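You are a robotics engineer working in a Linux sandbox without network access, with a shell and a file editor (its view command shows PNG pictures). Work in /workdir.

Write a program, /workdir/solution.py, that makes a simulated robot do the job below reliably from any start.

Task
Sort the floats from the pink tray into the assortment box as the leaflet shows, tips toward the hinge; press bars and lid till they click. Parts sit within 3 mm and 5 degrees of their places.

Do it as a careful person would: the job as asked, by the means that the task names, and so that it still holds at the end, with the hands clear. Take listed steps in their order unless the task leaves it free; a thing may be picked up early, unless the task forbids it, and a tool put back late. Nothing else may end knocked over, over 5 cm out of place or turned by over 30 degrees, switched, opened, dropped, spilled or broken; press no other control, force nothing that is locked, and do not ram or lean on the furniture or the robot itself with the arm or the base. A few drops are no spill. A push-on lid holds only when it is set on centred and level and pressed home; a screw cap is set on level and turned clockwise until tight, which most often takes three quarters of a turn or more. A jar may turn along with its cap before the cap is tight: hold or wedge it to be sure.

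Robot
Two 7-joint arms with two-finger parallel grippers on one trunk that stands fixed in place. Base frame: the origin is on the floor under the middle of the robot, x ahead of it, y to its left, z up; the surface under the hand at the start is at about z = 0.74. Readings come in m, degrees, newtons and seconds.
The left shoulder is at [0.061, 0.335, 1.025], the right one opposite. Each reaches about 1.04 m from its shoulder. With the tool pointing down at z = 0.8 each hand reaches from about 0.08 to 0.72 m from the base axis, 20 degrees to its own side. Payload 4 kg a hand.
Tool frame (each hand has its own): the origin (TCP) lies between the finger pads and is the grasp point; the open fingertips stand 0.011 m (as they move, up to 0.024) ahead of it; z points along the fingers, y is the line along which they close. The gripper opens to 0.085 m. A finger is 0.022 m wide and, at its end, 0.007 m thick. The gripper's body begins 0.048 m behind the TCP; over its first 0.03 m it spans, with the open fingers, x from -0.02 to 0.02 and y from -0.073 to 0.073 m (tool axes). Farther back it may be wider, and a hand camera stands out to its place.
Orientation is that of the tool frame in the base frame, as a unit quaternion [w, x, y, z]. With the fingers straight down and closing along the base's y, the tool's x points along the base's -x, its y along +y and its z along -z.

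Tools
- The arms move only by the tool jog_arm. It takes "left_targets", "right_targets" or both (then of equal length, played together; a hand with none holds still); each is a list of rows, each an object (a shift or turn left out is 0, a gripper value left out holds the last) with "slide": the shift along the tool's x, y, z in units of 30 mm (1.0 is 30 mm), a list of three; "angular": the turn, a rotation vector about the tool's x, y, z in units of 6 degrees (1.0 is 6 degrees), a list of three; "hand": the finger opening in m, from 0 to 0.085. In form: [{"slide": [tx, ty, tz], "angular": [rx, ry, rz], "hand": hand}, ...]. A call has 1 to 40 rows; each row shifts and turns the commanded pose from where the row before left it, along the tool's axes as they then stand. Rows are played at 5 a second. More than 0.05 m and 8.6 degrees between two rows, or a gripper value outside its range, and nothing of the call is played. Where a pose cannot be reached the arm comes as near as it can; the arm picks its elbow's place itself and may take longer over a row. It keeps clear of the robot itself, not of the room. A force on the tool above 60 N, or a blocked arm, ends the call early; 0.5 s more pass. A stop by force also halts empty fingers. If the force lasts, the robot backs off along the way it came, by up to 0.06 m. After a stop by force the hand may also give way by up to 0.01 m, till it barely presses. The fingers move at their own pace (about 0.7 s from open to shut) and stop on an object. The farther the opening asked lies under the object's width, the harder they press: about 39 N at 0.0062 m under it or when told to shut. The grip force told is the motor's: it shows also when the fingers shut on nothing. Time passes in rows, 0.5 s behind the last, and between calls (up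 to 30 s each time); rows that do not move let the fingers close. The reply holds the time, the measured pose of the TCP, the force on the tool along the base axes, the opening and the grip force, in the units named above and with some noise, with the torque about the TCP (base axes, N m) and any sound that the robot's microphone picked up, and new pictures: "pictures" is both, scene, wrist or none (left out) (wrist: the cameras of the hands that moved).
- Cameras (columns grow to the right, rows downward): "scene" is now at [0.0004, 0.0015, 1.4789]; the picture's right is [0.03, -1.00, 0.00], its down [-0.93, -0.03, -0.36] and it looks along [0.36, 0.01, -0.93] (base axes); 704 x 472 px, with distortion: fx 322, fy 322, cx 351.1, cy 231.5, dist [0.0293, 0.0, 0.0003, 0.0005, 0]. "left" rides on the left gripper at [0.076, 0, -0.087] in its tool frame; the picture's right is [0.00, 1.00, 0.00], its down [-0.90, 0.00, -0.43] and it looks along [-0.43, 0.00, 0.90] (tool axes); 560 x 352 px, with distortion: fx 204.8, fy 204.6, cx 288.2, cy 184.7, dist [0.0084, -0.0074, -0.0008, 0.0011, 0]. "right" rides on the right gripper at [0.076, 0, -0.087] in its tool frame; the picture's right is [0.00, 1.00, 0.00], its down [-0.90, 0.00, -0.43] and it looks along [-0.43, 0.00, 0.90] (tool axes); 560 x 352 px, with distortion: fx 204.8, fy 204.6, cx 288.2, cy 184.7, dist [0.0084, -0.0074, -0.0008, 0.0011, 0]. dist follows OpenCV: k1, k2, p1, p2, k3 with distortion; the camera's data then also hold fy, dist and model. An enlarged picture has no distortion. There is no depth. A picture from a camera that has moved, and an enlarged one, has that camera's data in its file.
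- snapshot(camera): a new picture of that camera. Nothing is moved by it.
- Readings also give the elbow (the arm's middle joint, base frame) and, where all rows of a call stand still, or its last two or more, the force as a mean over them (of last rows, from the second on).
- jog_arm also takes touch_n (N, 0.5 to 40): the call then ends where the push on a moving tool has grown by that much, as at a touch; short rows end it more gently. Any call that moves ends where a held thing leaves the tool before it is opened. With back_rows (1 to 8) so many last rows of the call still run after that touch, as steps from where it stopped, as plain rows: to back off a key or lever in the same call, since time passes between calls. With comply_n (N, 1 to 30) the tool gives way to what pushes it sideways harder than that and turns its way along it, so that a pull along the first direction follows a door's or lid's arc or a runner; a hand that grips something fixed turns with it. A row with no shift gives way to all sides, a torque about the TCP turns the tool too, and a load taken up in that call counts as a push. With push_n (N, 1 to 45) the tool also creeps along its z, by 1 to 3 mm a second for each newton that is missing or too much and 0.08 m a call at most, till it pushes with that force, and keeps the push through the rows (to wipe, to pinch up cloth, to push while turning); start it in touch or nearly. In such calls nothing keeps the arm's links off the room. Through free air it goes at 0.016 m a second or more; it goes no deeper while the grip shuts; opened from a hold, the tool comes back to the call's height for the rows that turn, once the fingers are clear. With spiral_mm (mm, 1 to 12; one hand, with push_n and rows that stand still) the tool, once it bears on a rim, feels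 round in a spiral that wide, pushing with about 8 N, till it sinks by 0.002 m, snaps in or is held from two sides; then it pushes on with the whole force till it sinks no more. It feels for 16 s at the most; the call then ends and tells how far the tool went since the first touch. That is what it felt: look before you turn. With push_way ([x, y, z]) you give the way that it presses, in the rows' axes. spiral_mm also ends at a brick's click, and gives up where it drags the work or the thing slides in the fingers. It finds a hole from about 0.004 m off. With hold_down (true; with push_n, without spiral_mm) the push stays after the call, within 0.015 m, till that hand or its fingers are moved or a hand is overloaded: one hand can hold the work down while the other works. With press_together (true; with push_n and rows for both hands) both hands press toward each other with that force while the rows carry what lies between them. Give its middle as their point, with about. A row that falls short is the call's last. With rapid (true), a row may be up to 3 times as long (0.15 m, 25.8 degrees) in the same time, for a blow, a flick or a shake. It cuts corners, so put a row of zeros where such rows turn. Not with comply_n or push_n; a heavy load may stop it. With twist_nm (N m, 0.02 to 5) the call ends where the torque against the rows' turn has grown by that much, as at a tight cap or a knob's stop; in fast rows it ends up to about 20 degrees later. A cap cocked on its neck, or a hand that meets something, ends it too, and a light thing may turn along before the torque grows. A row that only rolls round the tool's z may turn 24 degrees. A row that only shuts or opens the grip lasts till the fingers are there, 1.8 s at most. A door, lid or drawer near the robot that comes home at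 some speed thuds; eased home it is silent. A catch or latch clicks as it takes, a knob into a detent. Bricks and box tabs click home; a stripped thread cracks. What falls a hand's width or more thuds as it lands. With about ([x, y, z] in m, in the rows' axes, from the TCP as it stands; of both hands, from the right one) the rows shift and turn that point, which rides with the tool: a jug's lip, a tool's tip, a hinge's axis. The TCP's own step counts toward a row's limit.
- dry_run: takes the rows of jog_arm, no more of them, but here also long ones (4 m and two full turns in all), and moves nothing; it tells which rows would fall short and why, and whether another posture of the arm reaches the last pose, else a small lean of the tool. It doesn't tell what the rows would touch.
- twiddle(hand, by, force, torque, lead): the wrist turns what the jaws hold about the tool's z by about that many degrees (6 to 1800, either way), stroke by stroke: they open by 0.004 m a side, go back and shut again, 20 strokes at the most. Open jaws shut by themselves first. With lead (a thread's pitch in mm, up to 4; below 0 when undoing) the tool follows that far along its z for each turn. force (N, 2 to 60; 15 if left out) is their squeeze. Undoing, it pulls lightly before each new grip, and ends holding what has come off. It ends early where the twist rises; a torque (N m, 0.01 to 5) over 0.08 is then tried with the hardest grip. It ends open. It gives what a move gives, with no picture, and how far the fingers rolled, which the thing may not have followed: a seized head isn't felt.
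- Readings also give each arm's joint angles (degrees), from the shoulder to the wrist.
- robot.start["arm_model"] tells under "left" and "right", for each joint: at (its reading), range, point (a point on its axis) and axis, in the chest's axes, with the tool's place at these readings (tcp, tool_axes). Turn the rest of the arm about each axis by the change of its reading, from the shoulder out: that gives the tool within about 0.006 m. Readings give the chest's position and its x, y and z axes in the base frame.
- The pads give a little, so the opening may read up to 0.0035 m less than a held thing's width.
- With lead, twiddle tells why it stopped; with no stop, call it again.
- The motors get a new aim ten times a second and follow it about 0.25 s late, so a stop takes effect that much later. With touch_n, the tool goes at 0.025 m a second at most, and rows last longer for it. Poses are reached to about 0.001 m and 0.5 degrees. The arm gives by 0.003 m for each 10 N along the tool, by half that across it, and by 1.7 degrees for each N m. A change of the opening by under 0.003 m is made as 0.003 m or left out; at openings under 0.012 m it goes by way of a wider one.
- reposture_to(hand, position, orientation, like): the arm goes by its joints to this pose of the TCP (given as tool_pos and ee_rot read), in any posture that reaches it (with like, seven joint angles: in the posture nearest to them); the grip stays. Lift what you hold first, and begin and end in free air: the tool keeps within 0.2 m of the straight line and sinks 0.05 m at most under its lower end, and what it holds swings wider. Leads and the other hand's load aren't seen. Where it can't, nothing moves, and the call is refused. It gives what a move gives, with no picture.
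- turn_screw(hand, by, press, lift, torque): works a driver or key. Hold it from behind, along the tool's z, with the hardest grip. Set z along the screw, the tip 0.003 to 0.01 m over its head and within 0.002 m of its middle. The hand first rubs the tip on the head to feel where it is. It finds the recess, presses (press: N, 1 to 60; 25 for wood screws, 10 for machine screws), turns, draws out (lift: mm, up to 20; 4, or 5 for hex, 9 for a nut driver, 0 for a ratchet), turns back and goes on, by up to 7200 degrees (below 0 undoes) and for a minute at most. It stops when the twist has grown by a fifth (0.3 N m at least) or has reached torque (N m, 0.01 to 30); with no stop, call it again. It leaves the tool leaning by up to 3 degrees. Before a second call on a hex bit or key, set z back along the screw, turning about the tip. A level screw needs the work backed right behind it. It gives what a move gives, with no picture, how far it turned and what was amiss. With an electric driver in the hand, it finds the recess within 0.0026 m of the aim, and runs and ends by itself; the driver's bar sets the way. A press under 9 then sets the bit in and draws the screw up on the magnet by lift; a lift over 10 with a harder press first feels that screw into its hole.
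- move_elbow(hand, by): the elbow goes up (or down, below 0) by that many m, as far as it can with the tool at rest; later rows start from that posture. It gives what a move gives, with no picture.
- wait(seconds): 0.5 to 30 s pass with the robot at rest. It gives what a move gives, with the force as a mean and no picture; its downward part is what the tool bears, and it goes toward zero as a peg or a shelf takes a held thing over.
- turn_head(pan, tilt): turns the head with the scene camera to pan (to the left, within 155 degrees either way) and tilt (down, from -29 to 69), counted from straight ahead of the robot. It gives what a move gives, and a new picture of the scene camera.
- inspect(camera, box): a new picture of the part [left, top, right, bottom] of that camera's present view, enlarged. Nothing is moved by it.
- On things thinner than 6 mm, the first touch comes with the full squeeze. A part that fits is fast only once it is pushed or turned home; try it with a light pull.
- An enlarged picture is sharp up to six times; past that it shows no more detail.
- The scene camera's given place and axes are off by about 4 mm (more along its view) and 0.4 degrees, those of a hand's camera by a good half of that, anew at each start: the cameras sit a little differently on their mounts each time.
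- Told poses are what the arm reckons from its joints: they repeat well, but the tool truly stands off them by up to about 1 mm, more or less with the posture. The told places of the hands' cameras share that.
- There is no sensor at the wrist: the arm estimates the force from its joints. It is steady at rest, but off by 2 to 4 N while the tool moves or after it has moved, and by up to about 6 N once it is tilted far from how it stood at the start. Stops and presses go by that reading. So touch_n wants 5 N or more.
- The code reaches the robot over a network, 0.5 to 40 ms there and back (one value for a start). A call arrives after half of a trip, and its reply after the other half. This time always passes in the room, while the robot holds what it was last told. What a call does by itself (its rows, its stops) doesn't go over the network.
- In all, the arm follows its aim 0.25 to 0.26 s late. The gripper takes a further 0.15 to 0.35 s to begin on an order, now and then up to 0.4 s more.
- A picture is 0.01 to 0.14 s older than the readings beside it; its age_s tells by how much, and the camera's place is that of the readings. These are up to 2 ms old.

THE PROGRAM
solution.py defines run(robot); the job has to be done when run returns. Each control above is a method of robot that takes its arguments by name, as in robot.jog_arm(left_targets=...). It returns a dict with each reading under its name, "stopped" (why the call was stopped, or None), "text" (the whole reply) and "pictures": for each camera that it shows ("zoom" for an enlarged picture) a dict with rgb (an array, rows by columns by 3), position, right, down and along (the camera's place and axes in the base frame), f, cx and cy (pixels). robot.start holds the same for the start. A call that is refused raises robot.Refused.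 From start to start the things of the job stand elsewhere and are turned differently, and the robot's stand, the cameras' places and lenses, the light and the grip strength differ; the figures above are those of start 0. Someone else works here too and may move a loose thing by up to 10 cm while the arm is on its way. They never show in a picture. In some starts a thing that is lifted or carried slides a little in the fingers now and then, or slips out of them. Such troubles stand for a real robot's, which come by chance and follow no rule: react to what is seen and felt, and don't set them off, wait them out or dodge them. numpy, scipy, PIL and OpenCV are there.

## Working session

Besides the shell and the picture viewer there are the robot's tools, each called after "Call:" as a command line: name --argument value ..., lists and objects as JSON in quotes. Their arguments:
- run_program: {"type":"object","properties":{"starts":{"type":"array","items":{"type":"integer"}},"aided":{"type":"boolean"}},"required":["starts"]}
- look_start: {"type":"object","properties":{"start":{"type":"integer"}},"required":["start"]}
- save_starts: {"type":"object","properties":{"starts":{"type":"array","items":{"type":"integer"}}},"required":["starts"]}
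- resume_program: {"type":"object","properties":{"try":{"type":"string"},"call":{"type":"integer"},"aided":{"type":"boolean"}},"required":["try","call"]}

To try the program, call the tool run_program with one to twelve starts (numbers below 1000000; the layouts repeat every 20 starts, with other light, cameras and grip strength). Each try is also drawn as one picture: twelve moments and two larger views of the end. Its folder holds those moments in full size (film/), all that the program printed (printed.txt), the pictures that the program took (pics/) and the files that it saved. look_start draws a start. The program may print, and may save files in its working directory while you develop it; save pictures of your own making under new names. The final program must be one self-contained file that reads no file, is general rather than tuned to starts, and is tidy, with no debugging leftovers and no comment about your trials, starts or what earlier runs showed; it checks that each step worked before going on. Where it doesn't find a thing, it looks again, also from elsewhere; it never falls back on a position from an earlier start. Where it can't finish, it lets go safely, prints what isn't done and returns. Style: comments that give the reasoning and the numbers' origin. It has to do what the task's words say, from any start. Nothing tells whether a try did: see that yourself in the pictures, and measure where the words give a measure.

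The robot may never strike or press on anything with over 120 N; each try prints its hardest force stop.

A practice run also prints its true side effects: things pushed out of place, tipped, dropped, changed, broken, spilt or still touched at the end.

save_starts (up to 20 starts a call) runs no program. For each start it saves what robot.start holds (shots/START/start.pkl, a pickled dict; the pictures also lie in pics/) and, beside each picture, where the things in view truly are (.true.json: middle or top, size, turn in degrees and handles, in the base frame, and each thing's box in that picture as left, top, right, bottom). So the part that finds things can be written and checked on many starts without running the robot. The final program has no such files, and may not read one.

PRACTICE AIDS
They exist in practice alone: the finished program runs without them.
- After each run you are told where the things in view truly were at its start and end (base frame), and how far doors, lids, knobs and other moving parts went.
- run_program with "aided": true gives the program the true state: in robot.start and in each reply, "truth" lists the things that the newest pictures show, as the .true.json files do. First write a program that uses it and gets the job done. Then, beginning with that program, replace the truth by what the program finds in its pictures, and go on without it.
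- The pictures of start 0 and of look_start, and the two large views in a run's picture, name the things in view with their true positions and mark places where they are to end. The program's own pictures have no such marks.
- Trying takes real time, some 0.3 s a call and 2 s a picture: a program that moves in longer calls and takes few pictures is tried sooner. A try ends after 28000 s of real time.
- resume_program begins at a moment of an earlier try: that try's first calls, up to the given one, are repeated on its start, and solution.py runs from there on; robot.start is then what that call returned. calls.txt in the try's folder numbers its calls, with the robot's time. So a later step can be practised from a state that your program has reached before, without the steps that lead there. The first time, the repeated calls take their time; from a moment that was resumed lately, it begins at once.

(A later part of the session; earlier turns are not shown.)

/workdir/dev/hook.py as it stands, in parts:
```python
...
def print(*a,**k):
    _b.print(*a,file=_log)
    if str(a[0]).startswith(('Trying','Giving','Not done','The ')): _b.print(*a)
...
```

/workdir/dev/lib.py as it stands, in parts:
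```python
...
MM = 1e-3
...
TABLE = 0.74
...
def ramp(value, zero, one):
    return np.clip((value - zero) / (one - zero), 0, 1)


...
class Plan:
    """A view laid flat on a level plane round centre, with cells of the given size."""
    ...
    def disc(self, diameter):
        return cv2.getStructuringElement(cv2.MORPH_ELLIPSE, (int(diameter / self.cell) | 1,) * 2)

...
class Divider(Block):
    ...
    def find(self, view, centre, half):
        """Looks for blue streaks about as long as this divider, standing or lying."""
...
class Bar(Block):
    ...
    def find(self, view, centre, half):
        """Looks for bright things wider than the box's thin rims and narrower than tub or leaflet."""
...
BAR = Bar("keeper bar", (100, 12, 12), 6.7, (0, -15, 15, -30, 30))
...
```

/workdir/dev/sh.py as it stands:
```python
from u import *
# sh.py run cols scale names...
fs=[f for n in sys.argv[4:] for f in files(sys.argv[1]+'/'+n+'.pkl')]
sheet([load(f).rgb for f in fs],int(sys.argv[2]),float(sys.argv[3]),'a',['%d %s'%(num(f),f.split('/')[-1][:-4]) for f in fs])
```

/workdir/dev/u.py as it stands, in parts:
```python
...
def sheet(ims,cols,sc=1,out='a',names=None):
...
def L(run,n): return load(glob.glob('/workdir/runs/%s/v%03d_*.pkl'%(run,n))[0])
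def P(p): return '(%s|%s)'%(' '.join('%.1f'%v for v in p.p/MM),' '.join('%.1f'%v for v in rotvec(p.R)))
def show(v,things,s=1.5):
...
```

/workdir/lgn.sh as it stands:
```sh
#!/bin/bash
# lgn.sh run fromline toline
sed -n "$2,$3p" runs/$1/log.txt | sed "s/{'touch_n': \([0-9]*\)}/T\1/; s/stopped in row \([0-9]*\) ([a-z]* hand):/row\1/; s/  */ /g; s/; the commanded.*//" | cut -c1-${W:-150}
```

View /workdir/pics/a.png

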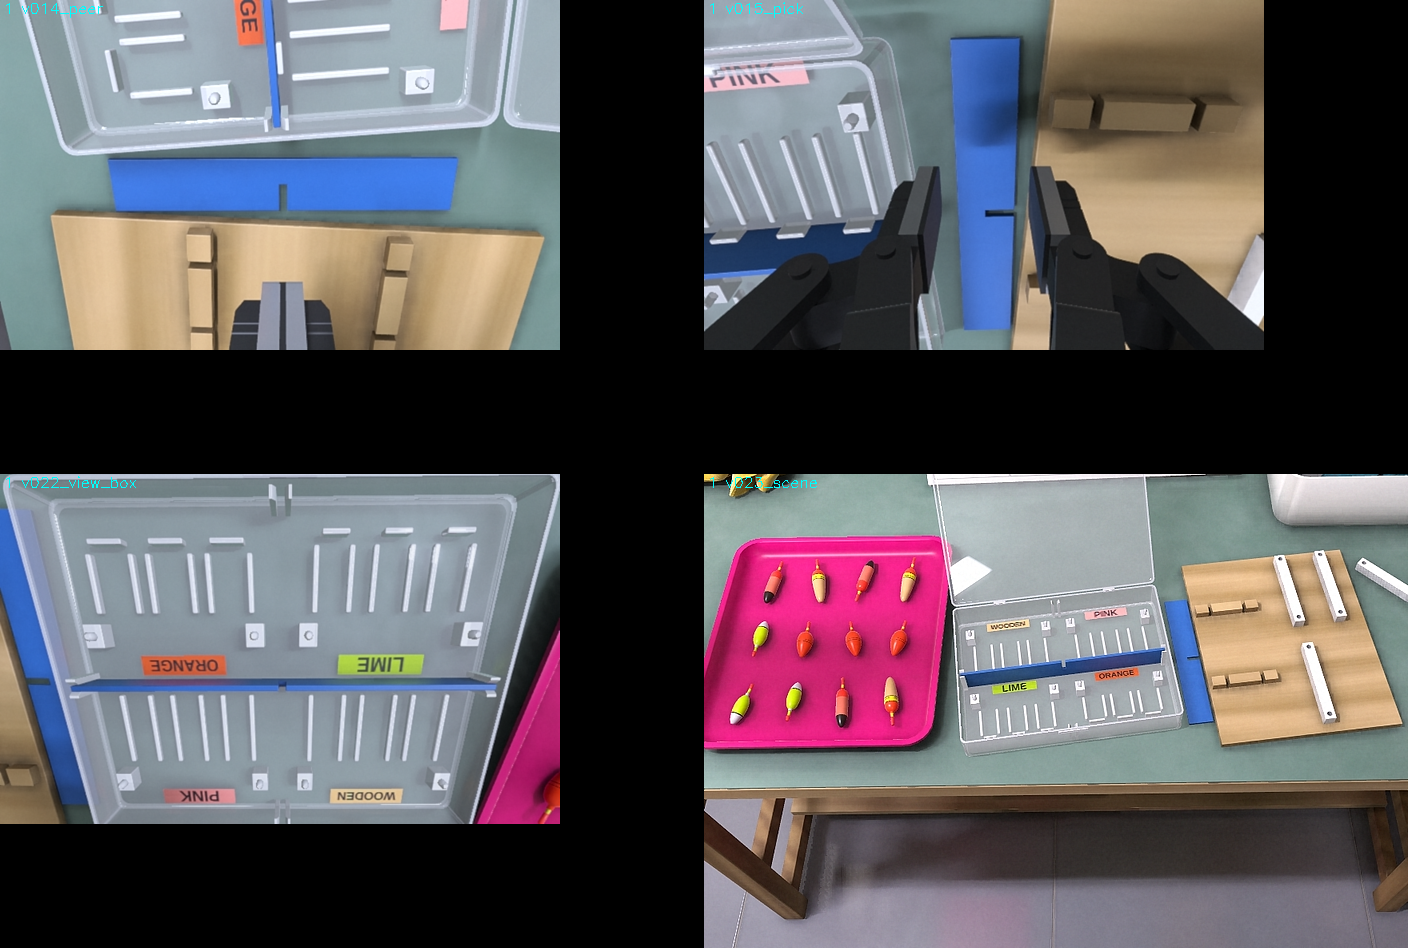

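```bash
cd /workdir && ./lgn.sh 019_start7 931 949; ./lgn.sh 019_start7 990 1010;  ./lgn.sh 019_start7 1055 1076
```

```text
== install 17 keeper bar #535 real 1068
 elbow [35.0, 55.9, -15.5, 50.3, 13.2, 75.3, 139.0] [0.5489, 0.0922, 0.8739] 873.7
 jog#537 r 27 t880 [ 673.1 -330. 878.8] y4 w0.0 g27 F [ 1.5 1.1 -1.2] j [11 50 25 16] 
 jog#538 r 2 t880 [ 670.7 -331.1 878.2] y4 w0.0 g27 F [ 1.9 -0.6 0.2] j [11 50 25 16] 
 view v099_peer
 seen + keeper bar (671.2 -329.9 745.7|-1.0 0.4 94.0) 0.88 err [ 0.2 0.1 -0.3] -0
 grasp ('(0.0 10.7 24.0|156.0 0.0 0.0)', 24, False, 27.0)
 jog#540 r 18 t885 [ 645.9 -331.3 801.8] y94 w23.9 g0 F [ 3.1 -0.6 1.5] j [-3 41 -4 90] 
 view v100_pick
 fit pick keeper bar (671.3 -330.1 746.2|-0.3 -0.4 93.7) 0.90 d (-0.2 -0.2 0.5|-0.1 -0.9 -0.3) err [ 0.3 -0.1 0.2] -0
 fit pick keeper bar (671.4 -330.2 746.2|-0.3 -0.4 93.8) 0.90 d (-0.1 -0.0 0.0|0.0 -0.0 0.1) err [ 0.4 -0.2 0.2] -0
 jog#542 r 12 T6 t888 [ 659.8 -331.4 773.6] y94 w23.9 g0 F [ 2.8 -1.3 2.5] j [-4 45 -4 90] row12 touch 
 jog#543 r 1 t889 [ 658.9 -331.5 773.7] y94 w23.9 g0 F [ 2.4 -0.9 2.7] j [-4 45 -4 90] 
 jog#544 r 1 t890 [ 658.9 -331.5 774. ] y94 w0.0 g27 F [ 2.4 -1.1 3. ] j [-4 45 -4 90] 
 jog#545 r 1 t891 [ 658.8 -331.5 773.9] y94 w0.0 g28 F [ 2.4 -1.2 3.1] j [-4 45 -4 90] 
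 jog#546 r 1 t892 [ 658.3 -331.6 774.9] y94 w4.1 g0 F [ 3.2 -1. 1.8] j [-4 45 -4 90] 
 jog#547 r 5 t893 [ 644.7 -332.6 806.5] y94 w4.1 g0 F [4.1 1.7 2. ] j [-5 41 -5 90] 
Trying again: the keeper bar is not between the fingers.
== install 17 keeper bar #547 real 1087
 jog#559 r 18 t915 [581.6 -37.1 879.3] y6 w4.1 g0 F [ 0. -1. 0.3] j [ 41 48 26 -10] 
 jog#560 r 2 t916 [585. -37.7 880.2] y6 w4.1 g0 F [-0.2 -0.4 0.9] j [41 49 26 -9] 
 view v105_peer
 jog#562 r 3 t918 [588.1 -73.9 881.4] y2 w4.1 g0 F [ 0.8 0.5 -0.6] j [39 47 27 -9] 
 view v106_peer
 jog#564 r 7 t920 [569.4 101.3 880. ] y7 w4.1 g0 F [1.2 0.7 0.7] j [ 48 59 25 -23] 
 view v107_peer
 jog#566 r 14 t924 [ 674.8 -331. 877.7] y4 w4.1 g0 F [ 0.7 -0.4 0.3] j [11 51 26 16] 
 jog#567 r 2 t924 [ 672.6 -330.6 877.8] y4 w4.1 g0 F [ 2.2 -1.7 1. ] j [11 50 26 16] 
 view v108_peer
 seen + keeper bar (673.3 -329.9 745.8|0.3 -0.2 93.7) 0.82 err [ 0.3 0.1 -0.2] -0
 grasp ('(0.0 10.7 24.0|156.0 0.0 0.0)', 24, False, 27.0)
 jog#569 r 18 t929 [ 648.7 -331. 802.3] y94 w23.9 g0 F [3.6 0.5 1.4] j [-4 41 -4 93] 
 view v109_pick
 fit pick keeper bar (673.4 -329.9 745.9|0.0 -0.1 93.9) 0.83 d (0.0 -0.1 0.2|-0.1 0.2 0.2) err [ 0.4 0.1 -0.1] -0
 fit pick keeper bar (673.5 -329.9 745.9|0.0 -0.1 93.9) 0.87 d (0.0 -0.0 0.0|-0.0 -0.0 0.0) err [ 0.5 0.1 -0.1] -0
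 jog#571 r 12 T6 t932 [ 662.8 -330.2 769.9] y94 w23.9 g0 F [ 3.9 -0.6 1.7] j [-4 46 -4 92] 
 jog#572 r 1 t934 [ 663.5 -330.2 774.9] y94 w0.0 g27 F [ 2.6 0.4 -0.1] j [-4 46 -4 92] row1 the held thing left the tool
 jog#573 r 1 t935 [ 663.5 -330.1 774.7] y94 w4.1 g0 F [2.1 1.1 3.8] j [-4 46 -4 92] 
 jog#574 r 5 t936 [ 649.9 -331.4 807.4] y94 w4.1 g0 F [1.8 0.3 0.1] j [-5 41 -5 92] 
Trying again: the right arm was stopped: row1 the held thing left the tool
 jog#588 r 4 t960 [586.8 -72.8 882.7] y0 w4.1 g0 F [ 1.4 -0.7 -0.7] j [ 40 47 29 -10] 
 view v115_peer
 jog#590 r 7 t962 [568.3 102.2 882.1] y7 w4.1 g0 F [ 0.7 -1. -1.2] j [ 48 58 26 -23] 
 jog#591 r 2 t963 [570.1 101.3 879.1] y7 w4.1 g0 F [1.1 1.5 1.9] j [ 48 59 26 -23] 
 jog#592 r 2 t964 [568.9 102.1 880.8] y7 w4.1 g0 F [ 1.5 -0.5 2.2] j [ 49 59 28 -22] 
 view v116_peer
 jog#594 r 14 t967 [ 678.3 -330.9 877. ] y3 w4.1 g0 F [ 1.5 -0.8 0. ] j [11 51 27 16] 
 view v117_peer
 seen + keeper bar (677.3 -329.7 746.0|0.0 -0.5 93.7) 0.52 err [0.3 0.3 0. ] -0
 grasp ('(0.0 10.7 24.0|156.0 0.0 0.0)', 24, False, 27.0)
 jog#596 r 18 t972 [ 653.7 -331.1 801.8] y94 w23.9 g0 F [ 1.3 -0.4 2.3] j [-4 42 -4 94] 
 jog#597 r 2 t972 [ 652.1 -331.3 801.7] y94 w23.9 g0 F [3.7 0.7 0.8] j [-4 42 -4 94] 
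 view v118_pick
 fit pick keeper bar (677.3 -329.9 746.1|-0.3 -0.5 93.8) 0.69 d (-0.2 0.0 0.1|-0.2 0.2 0.2) err [0.3 0.1 0.1] -0
 fit pick keeper bar (677.3 -330.0 746.1|-0.3 -0.5 93.9) 0.88 d (-0.1 0.0 0.0|0.0 0.0 0.0) err [0.3 0. 0.1] -0
 jog#599 r 12 T6 t976 [ 666.9 -330.7 769.3] y94 w23.9 g0 F [2.2 0.8 1.5] j [-4 46 -4 93] 
 jog#600 r 1 t977 [ 667.9 -330.3 773.5] y94 w0.0 g24 F [2.4 1.6 5.6] j [-4 46 -4 93] 
 jog#601 r 1 t978 [ 667.9 -330.3 773.5] y94 w0.0 g25 F [2.3 1.6 5.8] j [-4 46 -4 93] 
 jog#602 r 1 t979 [ 668.3 -330.3 775.2] y94 w3.6 g0 F [2.4 0. 4.1] j [-4 46 -4 93] 
 jog#603 r 5 t981 [ 652. -331.6 801.9] y94 w4.1 g0 F [3.3 0.9 1.1] j [-4 42 -4 93] 
 jog#604 r 2 t982 [ 654.6 -331.4 807.1] y94 w4.1 g0 F [ 1.4 0. -2.1] j [-4 41 -4 93] 
Trying again: the keeper bar is not between the fingers.
```

```bash
cd /workdir/dev && python3 sh.py 019_start7 2 1 'v099*' 'v100*' 'v118*' 'v005*'
```

```text
(no output)
```

View /workdir/pics/a.png

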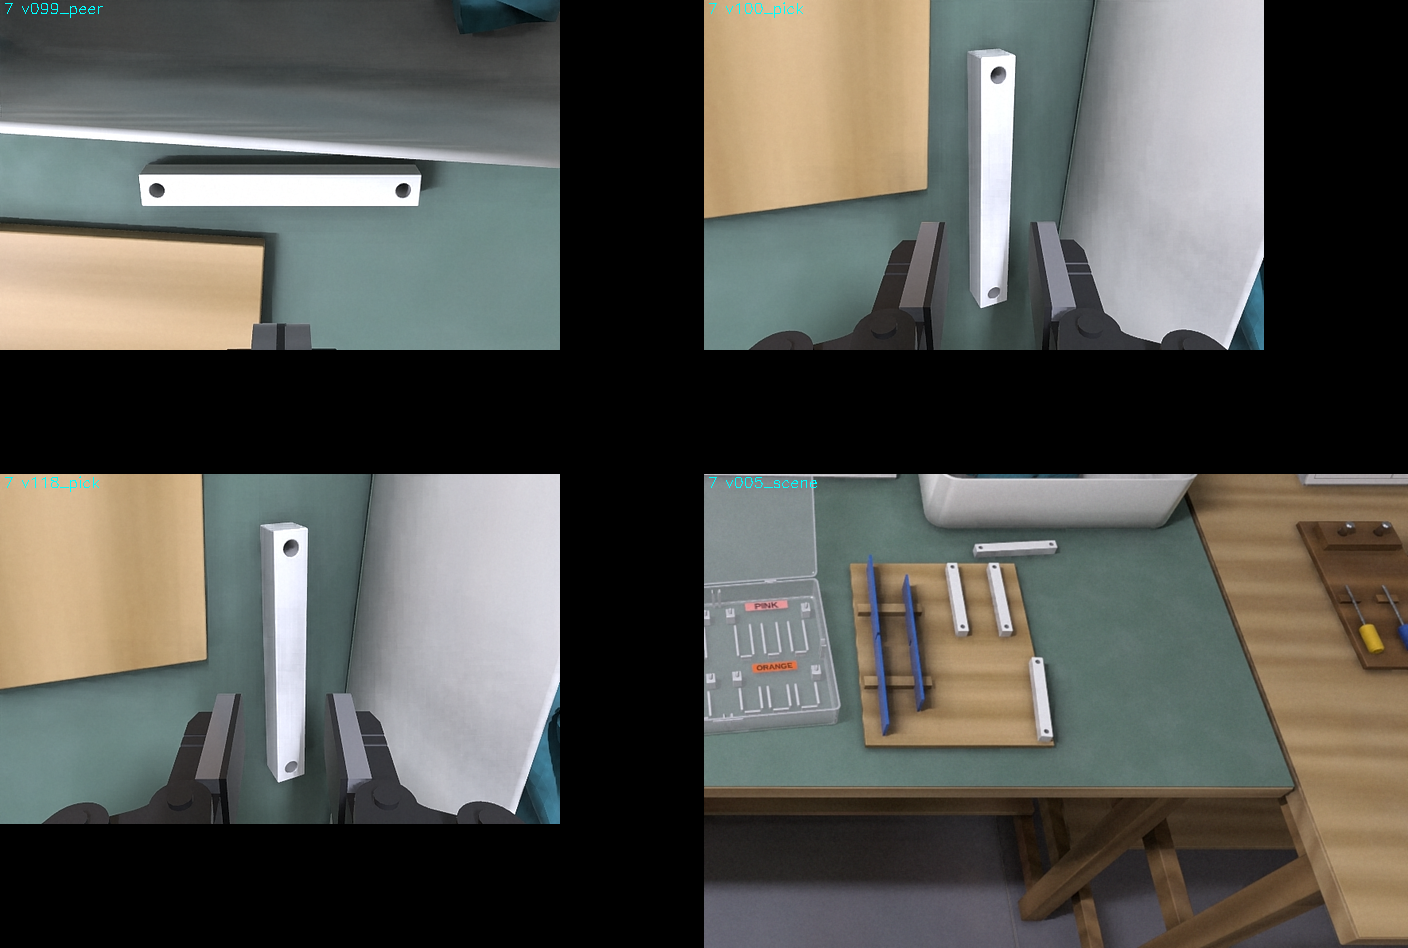

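```bash
cd /workdir && ./lgn.sh 019_start11 905 950; grep -n "^54[3-6]\|^ *54[3-6]" runs/019_start11/calls.txt | cut -c1-300
```

```text
 view v101_view_box
 fit_box box (326.7 75.3 742.8|0.0 0.0 -83.7) 2.00 err [ 0.7 0.3 -14.2] 0
 chk wooden float (0.6 -0.6 0.0|0.0 0.0 1.0) 0.72 true (0.7 -1.0 -0.3|0.1 4.0 1.7)
 chk wooden float (1.4 -0.6 0.0|-0.0 -0.0 1.8) 0.71 true (2.4 -0.3 -0.4|0.1 4.0 1.7)
 chk wooden float (0.3 -0.8 0.0|0.0 0.0 0.2) 0.76 true (1.0 -0.4 -0.3|0.0 4.0 0.7)
 chk lime float (2.0 -0.3 0.0|-0.0 -0.0 -0.8) 0.72 true (2.3 -0.2 -0.1|0.0 4.0 0.7)
 chk lime float (0.2 0.4 0.0|-0.0 -0.0 0.7) 0.71 true (0.0 0.9 0.1|0.0 4.0 0.7)
 chk lime float (0.6 -0.2 0.0|-0.0 -0.0 -0.2) 0.73 true (0.5 -0.3 0.0|0.0 4.0 0.7)
== install 17 keeper bar #531 real 1128
 elbow [52.2, 43.0, -7.7, 76.0, 6.1, 61.2, 125.5] [0.3699, 0.1371, 0.8729] 920.5
 jog#533 r 27 t926 [ 242. -209.1 873.7] y4 w0.0 g33 F [-1.5 1.7 0.8] j [ 71 5 42 -19] 
 jog#534 r 2 t927 [ 241. -209.1 876. ] y4 w0.0 g33 F [-1.3 1. 0.2] j [ 72 5 42 -20] 
 view v102_peer
 elbow [72.3, 5.2, 42.7, 141.4, -6.6, 34.6, -20.6] [0.241, -0.2091, 0.8759] 928.4
 jog#537 r 18 t932 [ 400.3 -550.4 1058.8] y120 w0.0 g33 F [-1. 2.1 -0.3] j [ 93 -35 91 118] 
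 view v103_scene
 view v104_scene
 view v105_scene
 seen - long divider (328.3 76.1 753.1|-0.2 -0.2 -83.5) 0.90 err [ 1.3 1.1 -2.9] 1
 seen + keeper bar* (240.9 -208.3 746.9|1.0 -1.7 93.4) 0.84 err [-153.1 -232.3 -16.1] -3
 seen - keeper bar* (778.6 189.3 753.6|2.0 -2.0 92.5) 0.42 err [384.6 165.3 -9.4] -3
 seen + keeper bar* (296.8 140.2 755.9|4.4 -4.3 98.9) 0.75 err [-97.2 116.2 -7.1] 3
 seen - keeper bar* (687.3 294.8 753.7|0.1 1.0 15.8) 0.42 err [293.3 270.8 -9.3] -80
 seen + keeper bar* (241.1 -208.5 746.0|0.9 -1.5 93.4) 0.87 err [-152.9 -232.5 -17. ] -3
 elbow [103.7, -18.8, 125.0, 89.9, 15.0, 79.3, 140.3] [0.4008, -0.5502, 1.0594] 939.4
 jog#543 r 20 t944 [322.2 -37.8 931.9] y38 w0.0 g33 F [-0.5 -0.2 -0.1] j [175 -45 94 -57] 
 jog#544 r 6 t945 [323.5 -36.5 931.7] y37 w0.0 g33 F [-1.2 0. 1.1] j [175 -45 95 -57] 
 jog#545 r 6 t946 [324.5 -34.5 931.8] y37 w0.0 g33 F [-0.6 1.5 1.6] j [175 -45 95 -58] 
 jog#546 r 6 t947 [325.5 -33.6 932. ] y36 w0.0 g33 F [0.3 1.6 2.8] j [175 -44 95 -58] 
Trying again: the right arm does not reach [0.3 0.1 0.9].
== install 17 keeper bar #546 real 1164
 - check_box 17 keeper bar #546 real 1164
 elbow [175.6, -44.9, 95.5, 108.4, 48.1, 72.3, -58.8] [0.3256, -0.0337, 0.9321] 947.4
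 jog#548 r 23 t949 [331.3 -30.4 927.2] y51 w0.0 g32 F [-0.3 0.8 0.9] j [175 -50 91 -47] 
 jog#549 r 20 t950 [336.5 -27.7 923.8] y61 w0.0 g33 F [-3.1 0.7 0.7] j [175 -47 96 -33] 
 jog#550 r 18 t951 [339.5 -26.7 922.6] y65 w0.0 g33 F [-1.1 -0.5 -0.3] j [175 -48 94 -30] 
 jog#551 r 18 t951 [341.9 -25. 921.9] y68 w0.0 g33 F [0.5 1. 0.2] j [175 -48 95 -26] 
Trying again: the right arm does not reach [0.4 0. 0.9].
== install 17 keeper bar #551 real 1169
 - check_box 17 keeper bar #551 real 1169
 elbow [175.3, -48.1, 95.8, 107.1, 50.7, 71.7, -26.9] [0.342, -0.0251, 0.922] 952.2
 jog#553 r 19 t953 [344.8 -23.4 920.7] y72 w0.0 g33 F [0.7 0.9 0.5] j [175 -50 94 -24] 
 jog#554 r 17 t954 [347.7 -22.5 919.7] y75 w0.0 g33 F [-1.1 -0.7 1. ] j [175 -51 93 -21] 
 jog#555 r 16 t954 [351.1 -20.2 919. ] y78 w0.0 g33 F [-0.8 0.8 2.4] j [175 -51 93 -18] 
 jog#556 r 16 t955 [353.5 -19.2 918. ] y82 w0.0 g33 F [-1.5 2. 1.4] j [175 -50 95 -12] 
Trying again: the right arm does not reach [0.4 0. 0.9].
543:543 944.4 s jog_arm
544:544 945.1 s jog_arm
545:545 945.8 s jog_arm
546:546 946.6 s jog_arm
```

```bash
cd /workdir && ./lgn.sh 019_start15 666 678;  ./lgn.sh 019_start15 758 850 | grep -v "seen -"
```

```text
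== install 14 keeper bar #404 real 836
 jog#405 l 18 t679 [ 399.3 550.2 1059.6] y-120 w20.5 g0 F [ 0.8 0. -0.9] j [-60 16 -37 142] 
 elbow [-41.5, 13.8, -10.8, 88.3, 2.5, 78.0, 150.5] [0.4002, -0.5501, 1.06] 681.1
 jog#407 r 12 t684 [ 408.5 -420.2 882.2] y49 w0.0 g35 F [-0.8 -0.9 -1.3] j [-16 20 -2 62] 
 view v081_peer
 seen + keeper bar (419.5 -433.8 744.9|-0.3 0.9 139.4) 0.57 err [-109.5 -41.8 -5.1] -60
 grasp ('(0.0 0.0 23.3|180.0 0.0 0.0)', 24, True, 0.0)
 jog#409 r 15 t688 [ 420.3 -433.2 804.3] y140 w23.9 g0 F [-1.3 -1.1 -0.4] j [-31 33 -21 132] 
 view v082_pick
 fit pick keeper bar (419.8 -433.2 746.7|-0.1 0.9 139.2) 0.55 d (0.1 -0.6 1.8|0.1 -0.2 -0.1) err [-109.2 -41.2 -3.3] -60
 fit pick keeper bar (419.8 -433.2 746.7|-0.1 0.9 139.2) 0.48 d (0.0 -0.0 0.0|0.0 0.0 -0.1) err [-109.2 -41.2 -3.3] -60
Trying again: the keeper bar is no longer where it was.
== install 14 keeper bar #410 real 849
== install 15 keeper bar #449 real 927
 elbow [49.6, 45.3, 16.2, 72.1, -12.5, 64.2, -139.6] [0.4951, 0.0526, 0.8729] 760.2
 jog#451 r 14 t764 [ 527.3 -388. 881.1] y-72 w0.0 g35 F [-0.5 0.5 -1.7] j [ -1 31 8 -59] 
 jog#452 r 2 t764 [ 525.7 -387.7 880.6] y-72 w0.0 g36 F [-0.3 0.1 -0.9] j [ -1 31 8 -59] 
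 view v090_peer
 seen + keeper bar* (573.4 -342.1 749.7|-0.2 0.6 0.4) 0.61 err [44.4 49.9 -0.3] -19
 seen + keeper bar* (595.6 -342.2 749.9|-0.2 -0.2 -0.0) 0.57 err [66.6 49.8 -0.1] -19
 grasp ('(38.0 0.0 22.0|180.0 0.0 0.0)', 24, True, 0.0)
 jog#454 r 12 t768 [ 612.3 -340.6 806.8] y1 w23.9 g0 F [-0.8 -0.3 -1.7] j [ -7 47 -11 -6] 
 view v091_pick
 fit pick keeper bar* (574.2 -344.6 754.4|-0.2 0.0 0.1) 0.64 d (0.8 -2.5 4.7|-0.0 -0.6 -0.2) err [45.2 47.4 4.4] -19
 fit pick keeper bar* (574.2 -344.6 754.4|-0.2 0.0 0.1) 0.66 d (0.0 -0.0 0.0|0.0 -0.0 -0.0) err [45.2 47.4 4.4] -19
 jog#456 r 11 T6 t771 [ 612.6 -343.9 776.4] y1 w23.9 g0 F [-0.3 0.1 -1.8] j [ -7 50 -10 -6] 
 jog#457 r 1 t772 [ 612.5 -343.9 776.3] y1 w12.0 g43 F [-0.4 0.1 -1.6] j [ -7 50 -10 -6] 
 jog#458 r 1 t773 [ 612.5 -343.9 776.3] y1 w12.0 g44 F [-0.4 0.1 -1.5] j [ -7 50 -10 -6] 
 jog#459 r 5 t774 [ 612.5 -344.3 811.7] y1 w12.0 g44 F [-0.1 -0.4 -2. ] j [ -7 47 -11 -5] 
 - hand_over #459 real 942
 view v092_measure_load
 fit measure_load keeper bar* (573.1 -344.6 789.5|0.1 -0.1 0.6) 0.45 d (-1.1 0.2 -0.2|0.0 -0.0 0.5) err [44.1 47.4 39.5] -18
 load (-39.3 -0.2 22.2|-179.8 0.1 0.2) change (-1.1 0.2 -0.2|0.0 -0.0 0.5)
 jog#461 r 1 t775 [ 612.3 -344.3 818.6] y1 w12.0 g44 F [-0.1 -0.8 -1.7] j [ -7 46 -11 -5] 
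 jog#462 r 8 t777 [ 624.1 -215.5 865.9] y0 w12.0 g44 F [-1.5 -1.7 -0.9] j [-28 58 -36 15] 
 elbow [-41.9, 13.8, -11.3, 88.3, 2.7, 78.1, 150.2] [0.3994, 0.5498, 1.06] 778.9
 jog#464 l 25 t784 [ 587.2 -148.2 901.4] y0 w31.5 g0 F [ 1.9 -0.6 -1.6] j [ 20 51 -11 5] 
 jog#465 l 2 t785 [ 585.9 -148.1 902.4] y0 w31.5 g0 F [ 2.2 -0.2 -2.8] j [ 20 50 -11 5] 
 jog#466 l 13 T6 t789 [ 585.7 -183.4 867. ] y0 w31.5 g0 F [ 1.8 0.7 -1.9] j [ 23 55 -11 4] 
 jog#467 l 1 t790 [ 585.8 -183. 866.7] y0 w12.0 g44 F [ 1.1 2.2 -2.8] j [ 23 55 -11 4] 
 jog#468 l 1 t791 [ 585.8 -183. 866.8] y0 w12.0 g44 F [ 1. 2.5 -2.7] j [ 23 55 -11 4] 
 jog#469 r 1 t792 [ 624.2 -214.9 865.2] y0 w15.6 g0 F [-1.3 -1.9 -1.1] j [-28 58 -36 15] 
 jog#470 r 5 t793 [ 624.5 -240.2 890.6] y0 w15.6 g0 F [-1.6 -1.8 -1.7] j [-31 56 -37 14] 
 elbow [-22.4, 52.2, -18.7, 74.7, -31.9, 67.1, 26.0] [0.624, -0.2397, 0.8903] 794.8
 jog#472 r 24 t800 [ 401.2 -551.3 1059.7] y120 w15.6 g0 F [-0.6 0.6 -0.4] j [-56 16 -31 144] 
 jog#473 r 2 t801 [ 400. -550.4 1059.6] y120 w15.6 g0 F [-0.5 0.3 -0.9] j [-56 16 -31 144] 
 - insert 15 keeper bar #473 real 974
 jog#474 l 35 t804 [ 589.6 -135.5 857.1] y-43 w12.0 g43 F [-0.1 0. -0.8] j [27 82 -5 9] 
 jog#475 l 22 t805 [ 588.3 -131.6 856.2] y-46 w12.0 g44 F [ 1.3 -0.8 -2.1] j [27 82 -5 13] 
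 jog#476 l 22 t806 [ 587. -127.3 854.4] y-49 w12.0 g44 F [ 0. -1. -2.3] j [26 82 -5 16] 
 jog#477 l 21 t807 [ 585.5 -122.3 853.8] y-52 w12.0 g44 F [ 0.4 -0.9 -2.5] j [26 82 -5 20] 
Trying again: the left arm does not reach [0.6 0. 0.8].
== install 15 keeper bar #477 real 982
 - insert 15 keeper bar #477 real 982
 jog#478 l 26 t808 [ 584.6 -120.6 853.9] y-54 w12.0 g44 F [ 0.9 -1. -1.9] j [27 82 -4 21] 
 jog#479 l 21 t809 [ 584. -115.3 852.2] y-57 w12.0 g44 F [ 0.2 -0.1 -1.1] j [26 81 -4 26] 
 jog#480 l 20 t810 [ 582.3 -111.7 851. ] y-61 w12.0 g44 F [ 2.4 -1.2 -1.1] j [27 82 -3 29] 
 jog#481 l 20 t810 [ 582.2 -107.1 850.7] y-64 w12.0 g44 F [-0.3 -1.4 -2.6] j [26 82 -3 33] 
Trying again: the left arm does not reach [0.6 0. 0.8].
== install 15 keeper bar #481 real 987
 - insert 15 keeper bar #481 real 987
 jog#482 l 24 t811 [ 580.8 -104.9 849.7] y-65 w12.0 g44 F [ 1.2 -0.9 -2.9] j [27 81 -3 34] 
 jog#483 l 19 t812 [ 580.3 -101. 848.4] y-68 w12.0 g44 F [ 0.1 -0.9 -1.9] j [27 82 -2 37] 
 jog#484 l 19 t813 [579. -96. 846.6] y-73 w12.0 g44 F [ 0.2 0.4 -1.3] j [27 82 -1 41] 
 jog#485 l 18 t816 [578.5 -78.6 843.4] y-88 w12.0 g44 F [ 1.2 -1.6 -1.2] j [27 82 12 57] 
Trying again: the left arm does not reach [0.6 0. 0.8].
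== install 15 keeper bar #485 real 994
 - insert 15 keeper bar #485 real 994
 jog#486 l 20 t817 [578.8 -75.4 842.6] y-90 w12.0 g44 F [ 1.6 -0.2 -1.9] j [27 82 12 59] 
 jog#487 l 16 t822 [609.4 29.2 820. ] y163 w12.0 g44 F [ 1.5 0. -0.8] j [ 34 55 12 174] 
 view v093_insert
 fit_box box (535.7 -11.6 742.8|0.0 0.0 -17.3) 1.12 err [ 0.7 1.4 -14.2] 1
 view v094_measure_load
 fit measure_load keeper bar (609.6 29.5 796.1|-0.3 -0.5 163.2) 0.25 d (0.1 -0.2 -0.1|0.0 0.0 0.5) err [ 80.6 421.5 46.1] -36
 load (-0.2 0.2 23.9|-180.0 0.3 -0.4) change (0.1 -0.2 -0.1|0.0 0.0 0.5)
 jog#490 l 1 t822 [609.3 29.3 819.7] y163 w12.0 g44 F [ 1.5 -1. -1.1] j [ 34 55 12 175] 
 jog#491 l 6 T6 t824 [609.1 28.6 799.5] y163 w12.0 g44 F [ 0.9 -0.7 0.6] j [ 29 56 0 169] 
 jog#492 l 2 t825 [609.3 28.9 799.2] y163 w12.0 g44 F [ 0.9 -1.9 3.4] j [ 28 56 -1 168] 
 jog#493 l 2 t826 [609.4 29.1 798.6] y163 w12.0 g44 F [ 0.9 -1.9 5.2] j [ 27 56 -3 166] 
 jog#494 l 2 t827 [609.8 29. 797.6] y163 w12.0 g44 F [ 0. -1.3 5.6] j [ 27 57 -3 166] 
 jog#495 l 9 T6 t829 [610. 29.2 787. ] y163 w12.0 g43 F [ 2.1 -1.9 7.4] j [ 27 57 -3 166] 
 jog#496 l 1 t831 [609.7 29.4 786.8] y163 w15.6 g0 F [ 0.8 -1.7 -0.9] j [ 27 58 -3 166] 
 jog#497 l 5 t832 [609.2 30.4 816.3] y162 w15.6 g0 F [ 0.4 -1.6 -1.4] j [ 26 55 -4 166] 
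 jog#498 l 2 t833 [610.3 29. 820.2] y162 w15.6 g0 F [ 1.2 -0.7 -1.4] j [ 26 55 -4 166] 
 jog#499 l 3 t834 [609.9 28.9 810.1] y162 w0.0 g35 F [ 1.9 -1. -0.7] j [ 26 55 -4 167] 
 jog#500 l 12 T6 t837 [610.7 28.5 794.2] y162 w0.0 g36 F [0.4 1.2 0.8] j [ 26 57 -4 167] row12 touch 
 jog#501 l 6 {'push_n': 15} t839 [611.1 28.4 793.6] y162 w0.0 g34 F [-2.5 2.2 15.7] j [ 26 57 -4 167] 
 jog#502 l 6 {'push_n': 28} t841 [611.5 28.2 793.3] y162 w0.0 g34 F [-5.5 4.6 28.3] j [ 26 57 -5 166] 
 jog#503 l 6 {'push_n': 38} t842 [612.2 27.8 793. ] y162 w0.0 g34 F [-8.4 6.2 38.5] j [ 26 57 -5 166] 
 jog#504 l 6 {'push_n': 45} t844 [612.7 27.4 792.9] y162 w0.0 g34 F [-9.3 6.1 45. ] j [ 26 57 -5 166] 
 jog#505 l 6 t846 [611. 27.9 794.2] y162 w0.0 g34 F [ 2.8 -2.2 3.8] j [ 26 57 -5 166] 
 jog#506 l 2 t847 [609.5 29.1 821.1] y162 w0.0 g36 F [ 0.7 -0.3 -1.3] j [ 25 55 -6 166] 
 jog#507 l 2 t848 [610.8 29.1 824.1] y162 w0.0 g35 F [ 1.1 -0.9 -0.4] j [ 25 54 -6 166] 
 press False 1.1
Trying again: the keeper bar has not snapped onto its pins.
== install 15 keeper bar #507 real 1057
 - check_box 15 keeper bar #507 real 1057
 jog#508 l 15 t851 [606.3 19. 872.6] y-108 w0.0 g36 F [ 1.7 -0.1 -0.9] j [35 52 15 84] 
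 view v095_view_box
 fit_box box (536.2 -12.1 742.8|0.0 0.0 -17.4) 1.88 err [ 0.2 0.9 -14.2] 1
 fit_box box (536.2 -12.2 742.8|0.0 0.0 -17.4) 1.94 err [ 0.2 0.8 -14.2] 1
 fit_box box (527.0 -44.6 742.8|0.0 0.0 -16.8) 0.00 err [ -9. -31.6 -14.2] 1
 fit_box box (497.2 -44.2 742.8|0.0 0.0 -14.4) 0.00 err [-38.8 -31.2 -14.2] 4
 chk pink float (-0.1 -0.5 0.0|0.0 0.0 1.3) 0.86 true (-0.7 -0.9 0.0|0.0 0.0 1.4)
 chk pink float (0.1 -0.6 0.0|0.0 0.0 -0.6) 0.82 true (-0.3 -1.2 0.0|0.0 0.0 -0.6)
```

```bash
cd /workdir/dev && python3 - <<'EOF'
from u import *
fs=[('019_start15',5),('019_start15',81),('019_start15',90),('019_start15',91),('019_start15',93),('019_start15',95),('019_start11',102),('019_start11',105),('019_start10',22)]
vs=[L(*f) for f in fs]
sheet([cv2.resize(v.rgb,(560,352)) for v in vs],3,0.9,'a',['%s %d'%f for f in fs])
EOF
cd ..; ./lgn.sh 019_start15 850 856;./lgn.sh 019_start10 125 175 | grep -v seen
```

```text
 chk pink float (0.1 -0.6 0.0|0.0 0.0 -0.6) 0.82 true (-0.3 -1.2 0.0|0.0 0.0 -0.6)
 chk pink float (1.4 0.4 0.0|0.0 0.0 3.6) 0.78 true (0.8 -0.3 2.0|0.0 0.0 1.4)
 chk orange float (1.2 0.0 0.0|0.0 -0.0 0.1) 0.84 true (1.5 -0.5 0.2|-0.0 7.0 -0.6)
 chk orange float (1.1 0.5 0.0|-0.0 -0.0 2.0) 0.81 true (0.6 -0.2 0.3|0.2 7.0 3.4)
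 chk orange float (0.7 -0.7 0.0|-0.0 -0.0 -0.8) 0.86 true (0.1 -0.8 0.4|-0.0 7.0 -0.6)
 seen - lime float (497.3 -45.9 750.1|2.5 -3.4 71.2) 0.90 err [-0.7 1.1 0.1] -1
 seen - lime float (467.9 -36.8 750.1|2.5 -3.5 71.7) 0.89 err [-0.1 1.2 0.1] -0
== install 2 wooden float #82 real 152
 - clear_tray #82 real 152
 jog#83 r 31 t140 [ 399.5 -550.3 1058. ] y120 w0.0 g25 F [ 2.2 1.6 -0.4] j [-36 13 -3 152] 
 jog#84 r 2 t140 [ 400.6 -549.5 1060.5] y120 w0.0 g26 F [ 2.1 1.4 -0.4] j [-36 13 -3 152] 
 view v019_scene
 view v020_scene
 view v021_scene
 tray None
 tray (484.3 283.9 755.0|0.0 0.0 178.2)
 jog#89 l 30 t148 [ 484.5 246.4 1007.6] y90 w85.2 g0 F [ 1.2 -1.1 -1. ] j [ 16 18 7 -98] 
 jog#90 l 2 t149 [ 484.4 245.4 1009.8] y90 w85.2 g0 F [ 0.7 -1.9 0.2] j [ 16 18 6 -98] 
 view v022_peer
 tray (476.3 290.0 755.0|0.0 0.0 178.0)
 - draw_tray [ 5. 139.9 -0. ] #91 real 172
 jog#92 l 9 t154 [480. 397.5 797. ] y88 w75.1 g0 F [-0.6 0. -0.4] j [ -5 35 5 -73] 
 jog#93 l 12 T6 t157 [480.5 398. 776.6] y88 w75.7 g0 F [-0.4 1.2 0.8] j [ -5 38 5 -73] row10 touch 
 jog#94 l 28 T15 t163 [484.9 537.2 776.7] y88 w75.1 g0 F [-1.5 0.4 -1.3] j [-22 42 5 -57] 
 jog#95 l 6 t165 [485.2 532.5 826.7] y88 w75.1 g0 F [-0.5 -0.9 -1.1] j [-21 36 6 -58] 
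 jog#96 l 11 t168 [ 476.1 251. 1009.5] y90 w75.1 g0 F [ 0.1 -1.1 -0.7] j [ 13 17 3 -99] 
 view v023_peer
 tray (476.2 267.0 755.0|0.0 0.0 178.0)
 - draw_tray [ 5. 139.9 -0. ] #97 real 192
 jog#98 l 8 t173 [479.7 373.1 796.2] y88 w75.1 g0 F [-0.5 -1.4 -0.7] j [ -3 35 2 -79] 
 jog#99 l 12 T6 t176 [479.3 373.1 761.8] y88 w75.1 g0 F [-0.2 -0.1 -0.9] j [ -4 40 2 -79] 
```

View /workdir/pics/a.png

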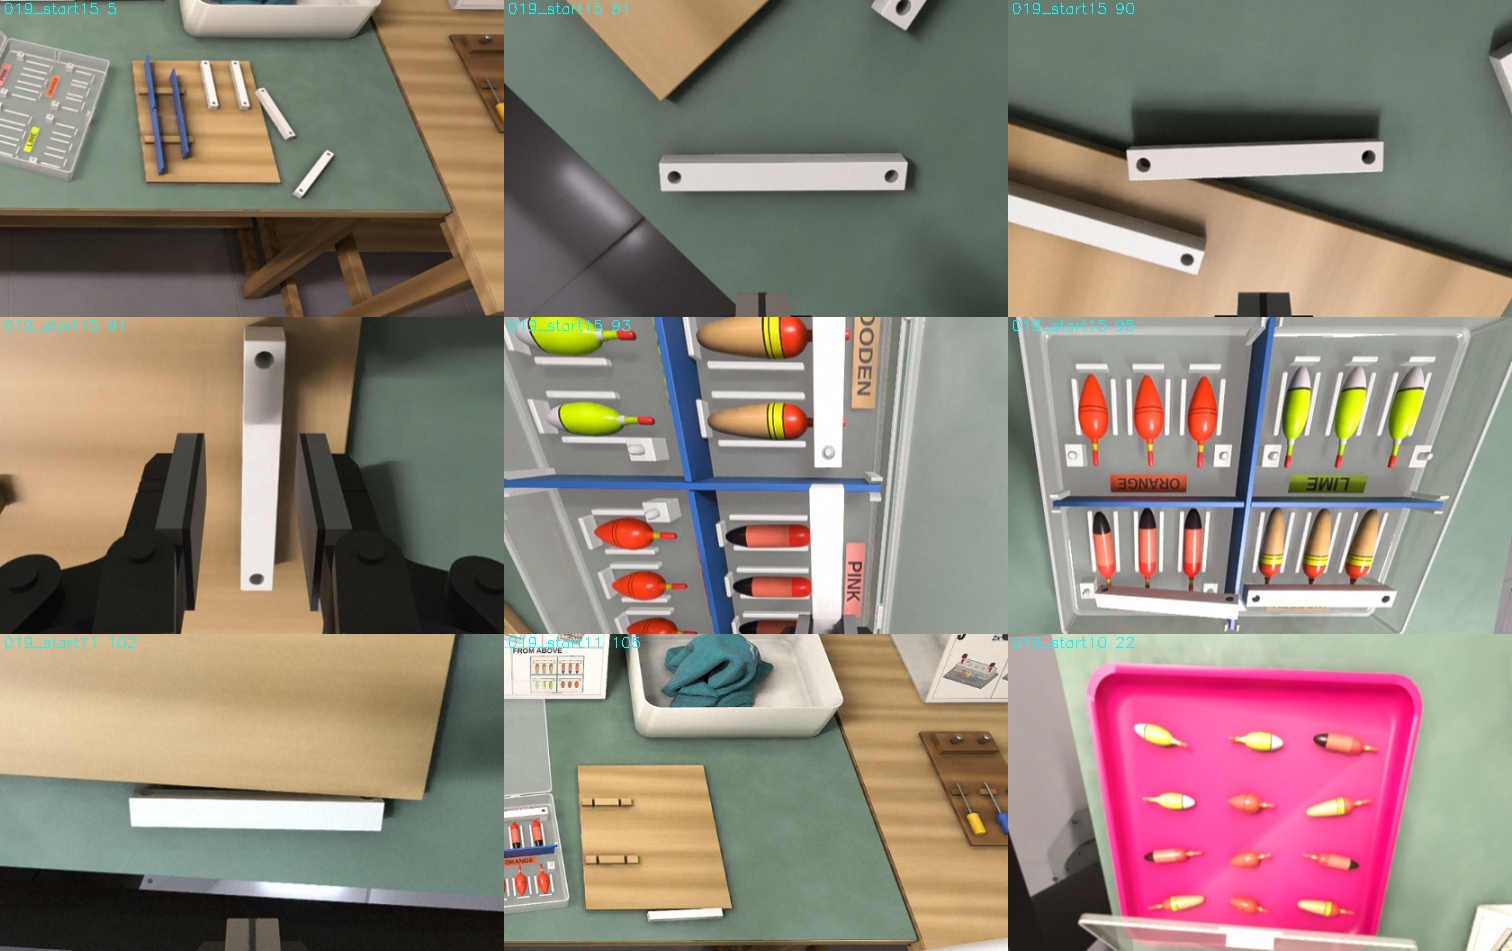

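```bash
cd /workdir/dev && cat > b1.py <<'EOF'
from u import *
ims=[]
for run,n,c in (('019_start15',81,(.42,-.433)),('019_start15',90,(.529,-.392)),('019_start11',102,(.241,-.208))):
    v=L(run,n); centre=np.array([*c,TABLE]); half=(.12,.12); self=BAR
    plan = Plan(v, centre + 0.012 * Z, half, 1.5 * MM)
    grey = cv2.morphologyEx(plan.rgb.min(-1), cv2.MORPH_OPEN, plan.disc(7 * MM))
    ground = cv2.morphologyEx(grey, cv2.MORPH_OPEN, plan.disc(45 * MM))
    m = ramp(grey - ground, 20, 60) * plan.maps["white"]
    th=list(BAR.find(v,centre,half)); print([(P(t.pose),round(t.score,2)) for t in th])
    ims+=[show(v,th,1.3),cv2.resize(m*255,None,fx=2.8,fy=2.8)]
sheet([np.hstack([a[:448],np.dstack([b[:448]]*3)]) for a,b in zip(ims[::2],ims[1::2])],1)
EOF
python3 b1.py
```

```text
[('(414.2 -428.8 745.8|-0.1 0.9 139.3)', np.float64(0.9))]
[('(529.1 -392.7 750.3|1.5 -3.0 19.3)', np.float64(0.62)), ('(568.4 -340.0 757.8|-0.1 0.8 0.5)', np.float64(0.23)), ('(595.7 -337.7 753.6|-0.1 2.2 1.2)', np.float64(0.2))]
[('(238.4 -210.1 745.9|-0.2 0.4 92.8)', np.float64(0.8))]
```

View /workdir/pics/a.png

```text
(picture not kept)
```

```bash
cd /workdir; ls runs | tr '\n' ' '; echo; ls runs/007_start0 | tr '\n' ' '; echo; for k in peer pick measure_load scene view_box insert; do echo $k $(ls runs/*/v*_$k.pkl | wc -l); done; ls dev; du -sh runs; df -h . | tail -1
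```

```text
002_start1 003_start6 004_start6 005_start0 006_start11 007_start0 007_start1 007_start10 007_start13 007_start14 007_start15 007_start19 007_start2 007_start3 007_start4 007_start7 007_start8 008_start0 009_start0 009_start2 009_start3 010_start0 010_start3 011_start2 011_start4 012_start3 013_start0 013_start2 013_start4 014_start0 014_start2 015_start0 016_start2 017_start2 018_start2 019_start0 019_start1 019_start10 019_start11 019_start14 019_start15 019_start2 019_start7 020_start2 021_start2 
calls.txt div.pkl film film.png leftcal0.pkl pics printed.txt rack.pkl rightcal0.pkl scene0.pkl scene1.pkl scene2.pkl solution.py tray.pkl tray0.pkl tray1.pkl tray2.pkl tray3.pkl 
peer 405
pick 129
measure_load 224
scene 135
view_box 160
insert 223
b1.py
ba.py
base.py
collect.py
e1.py
e2.py
e3.py
e4.py
ecommon.py
good.pkl
he.pkl
hook.py
lib.py
mo.py
sh.py
sl.py
stitch.py
t.py
t1.py
t2.py
t3.py
t4.py
t5.py
t6.py
t7.py
t8.py
t9.py
u.py
vis.py
1.4G	runs
/dev/vda        252G  2.9G   79G   4% /
```

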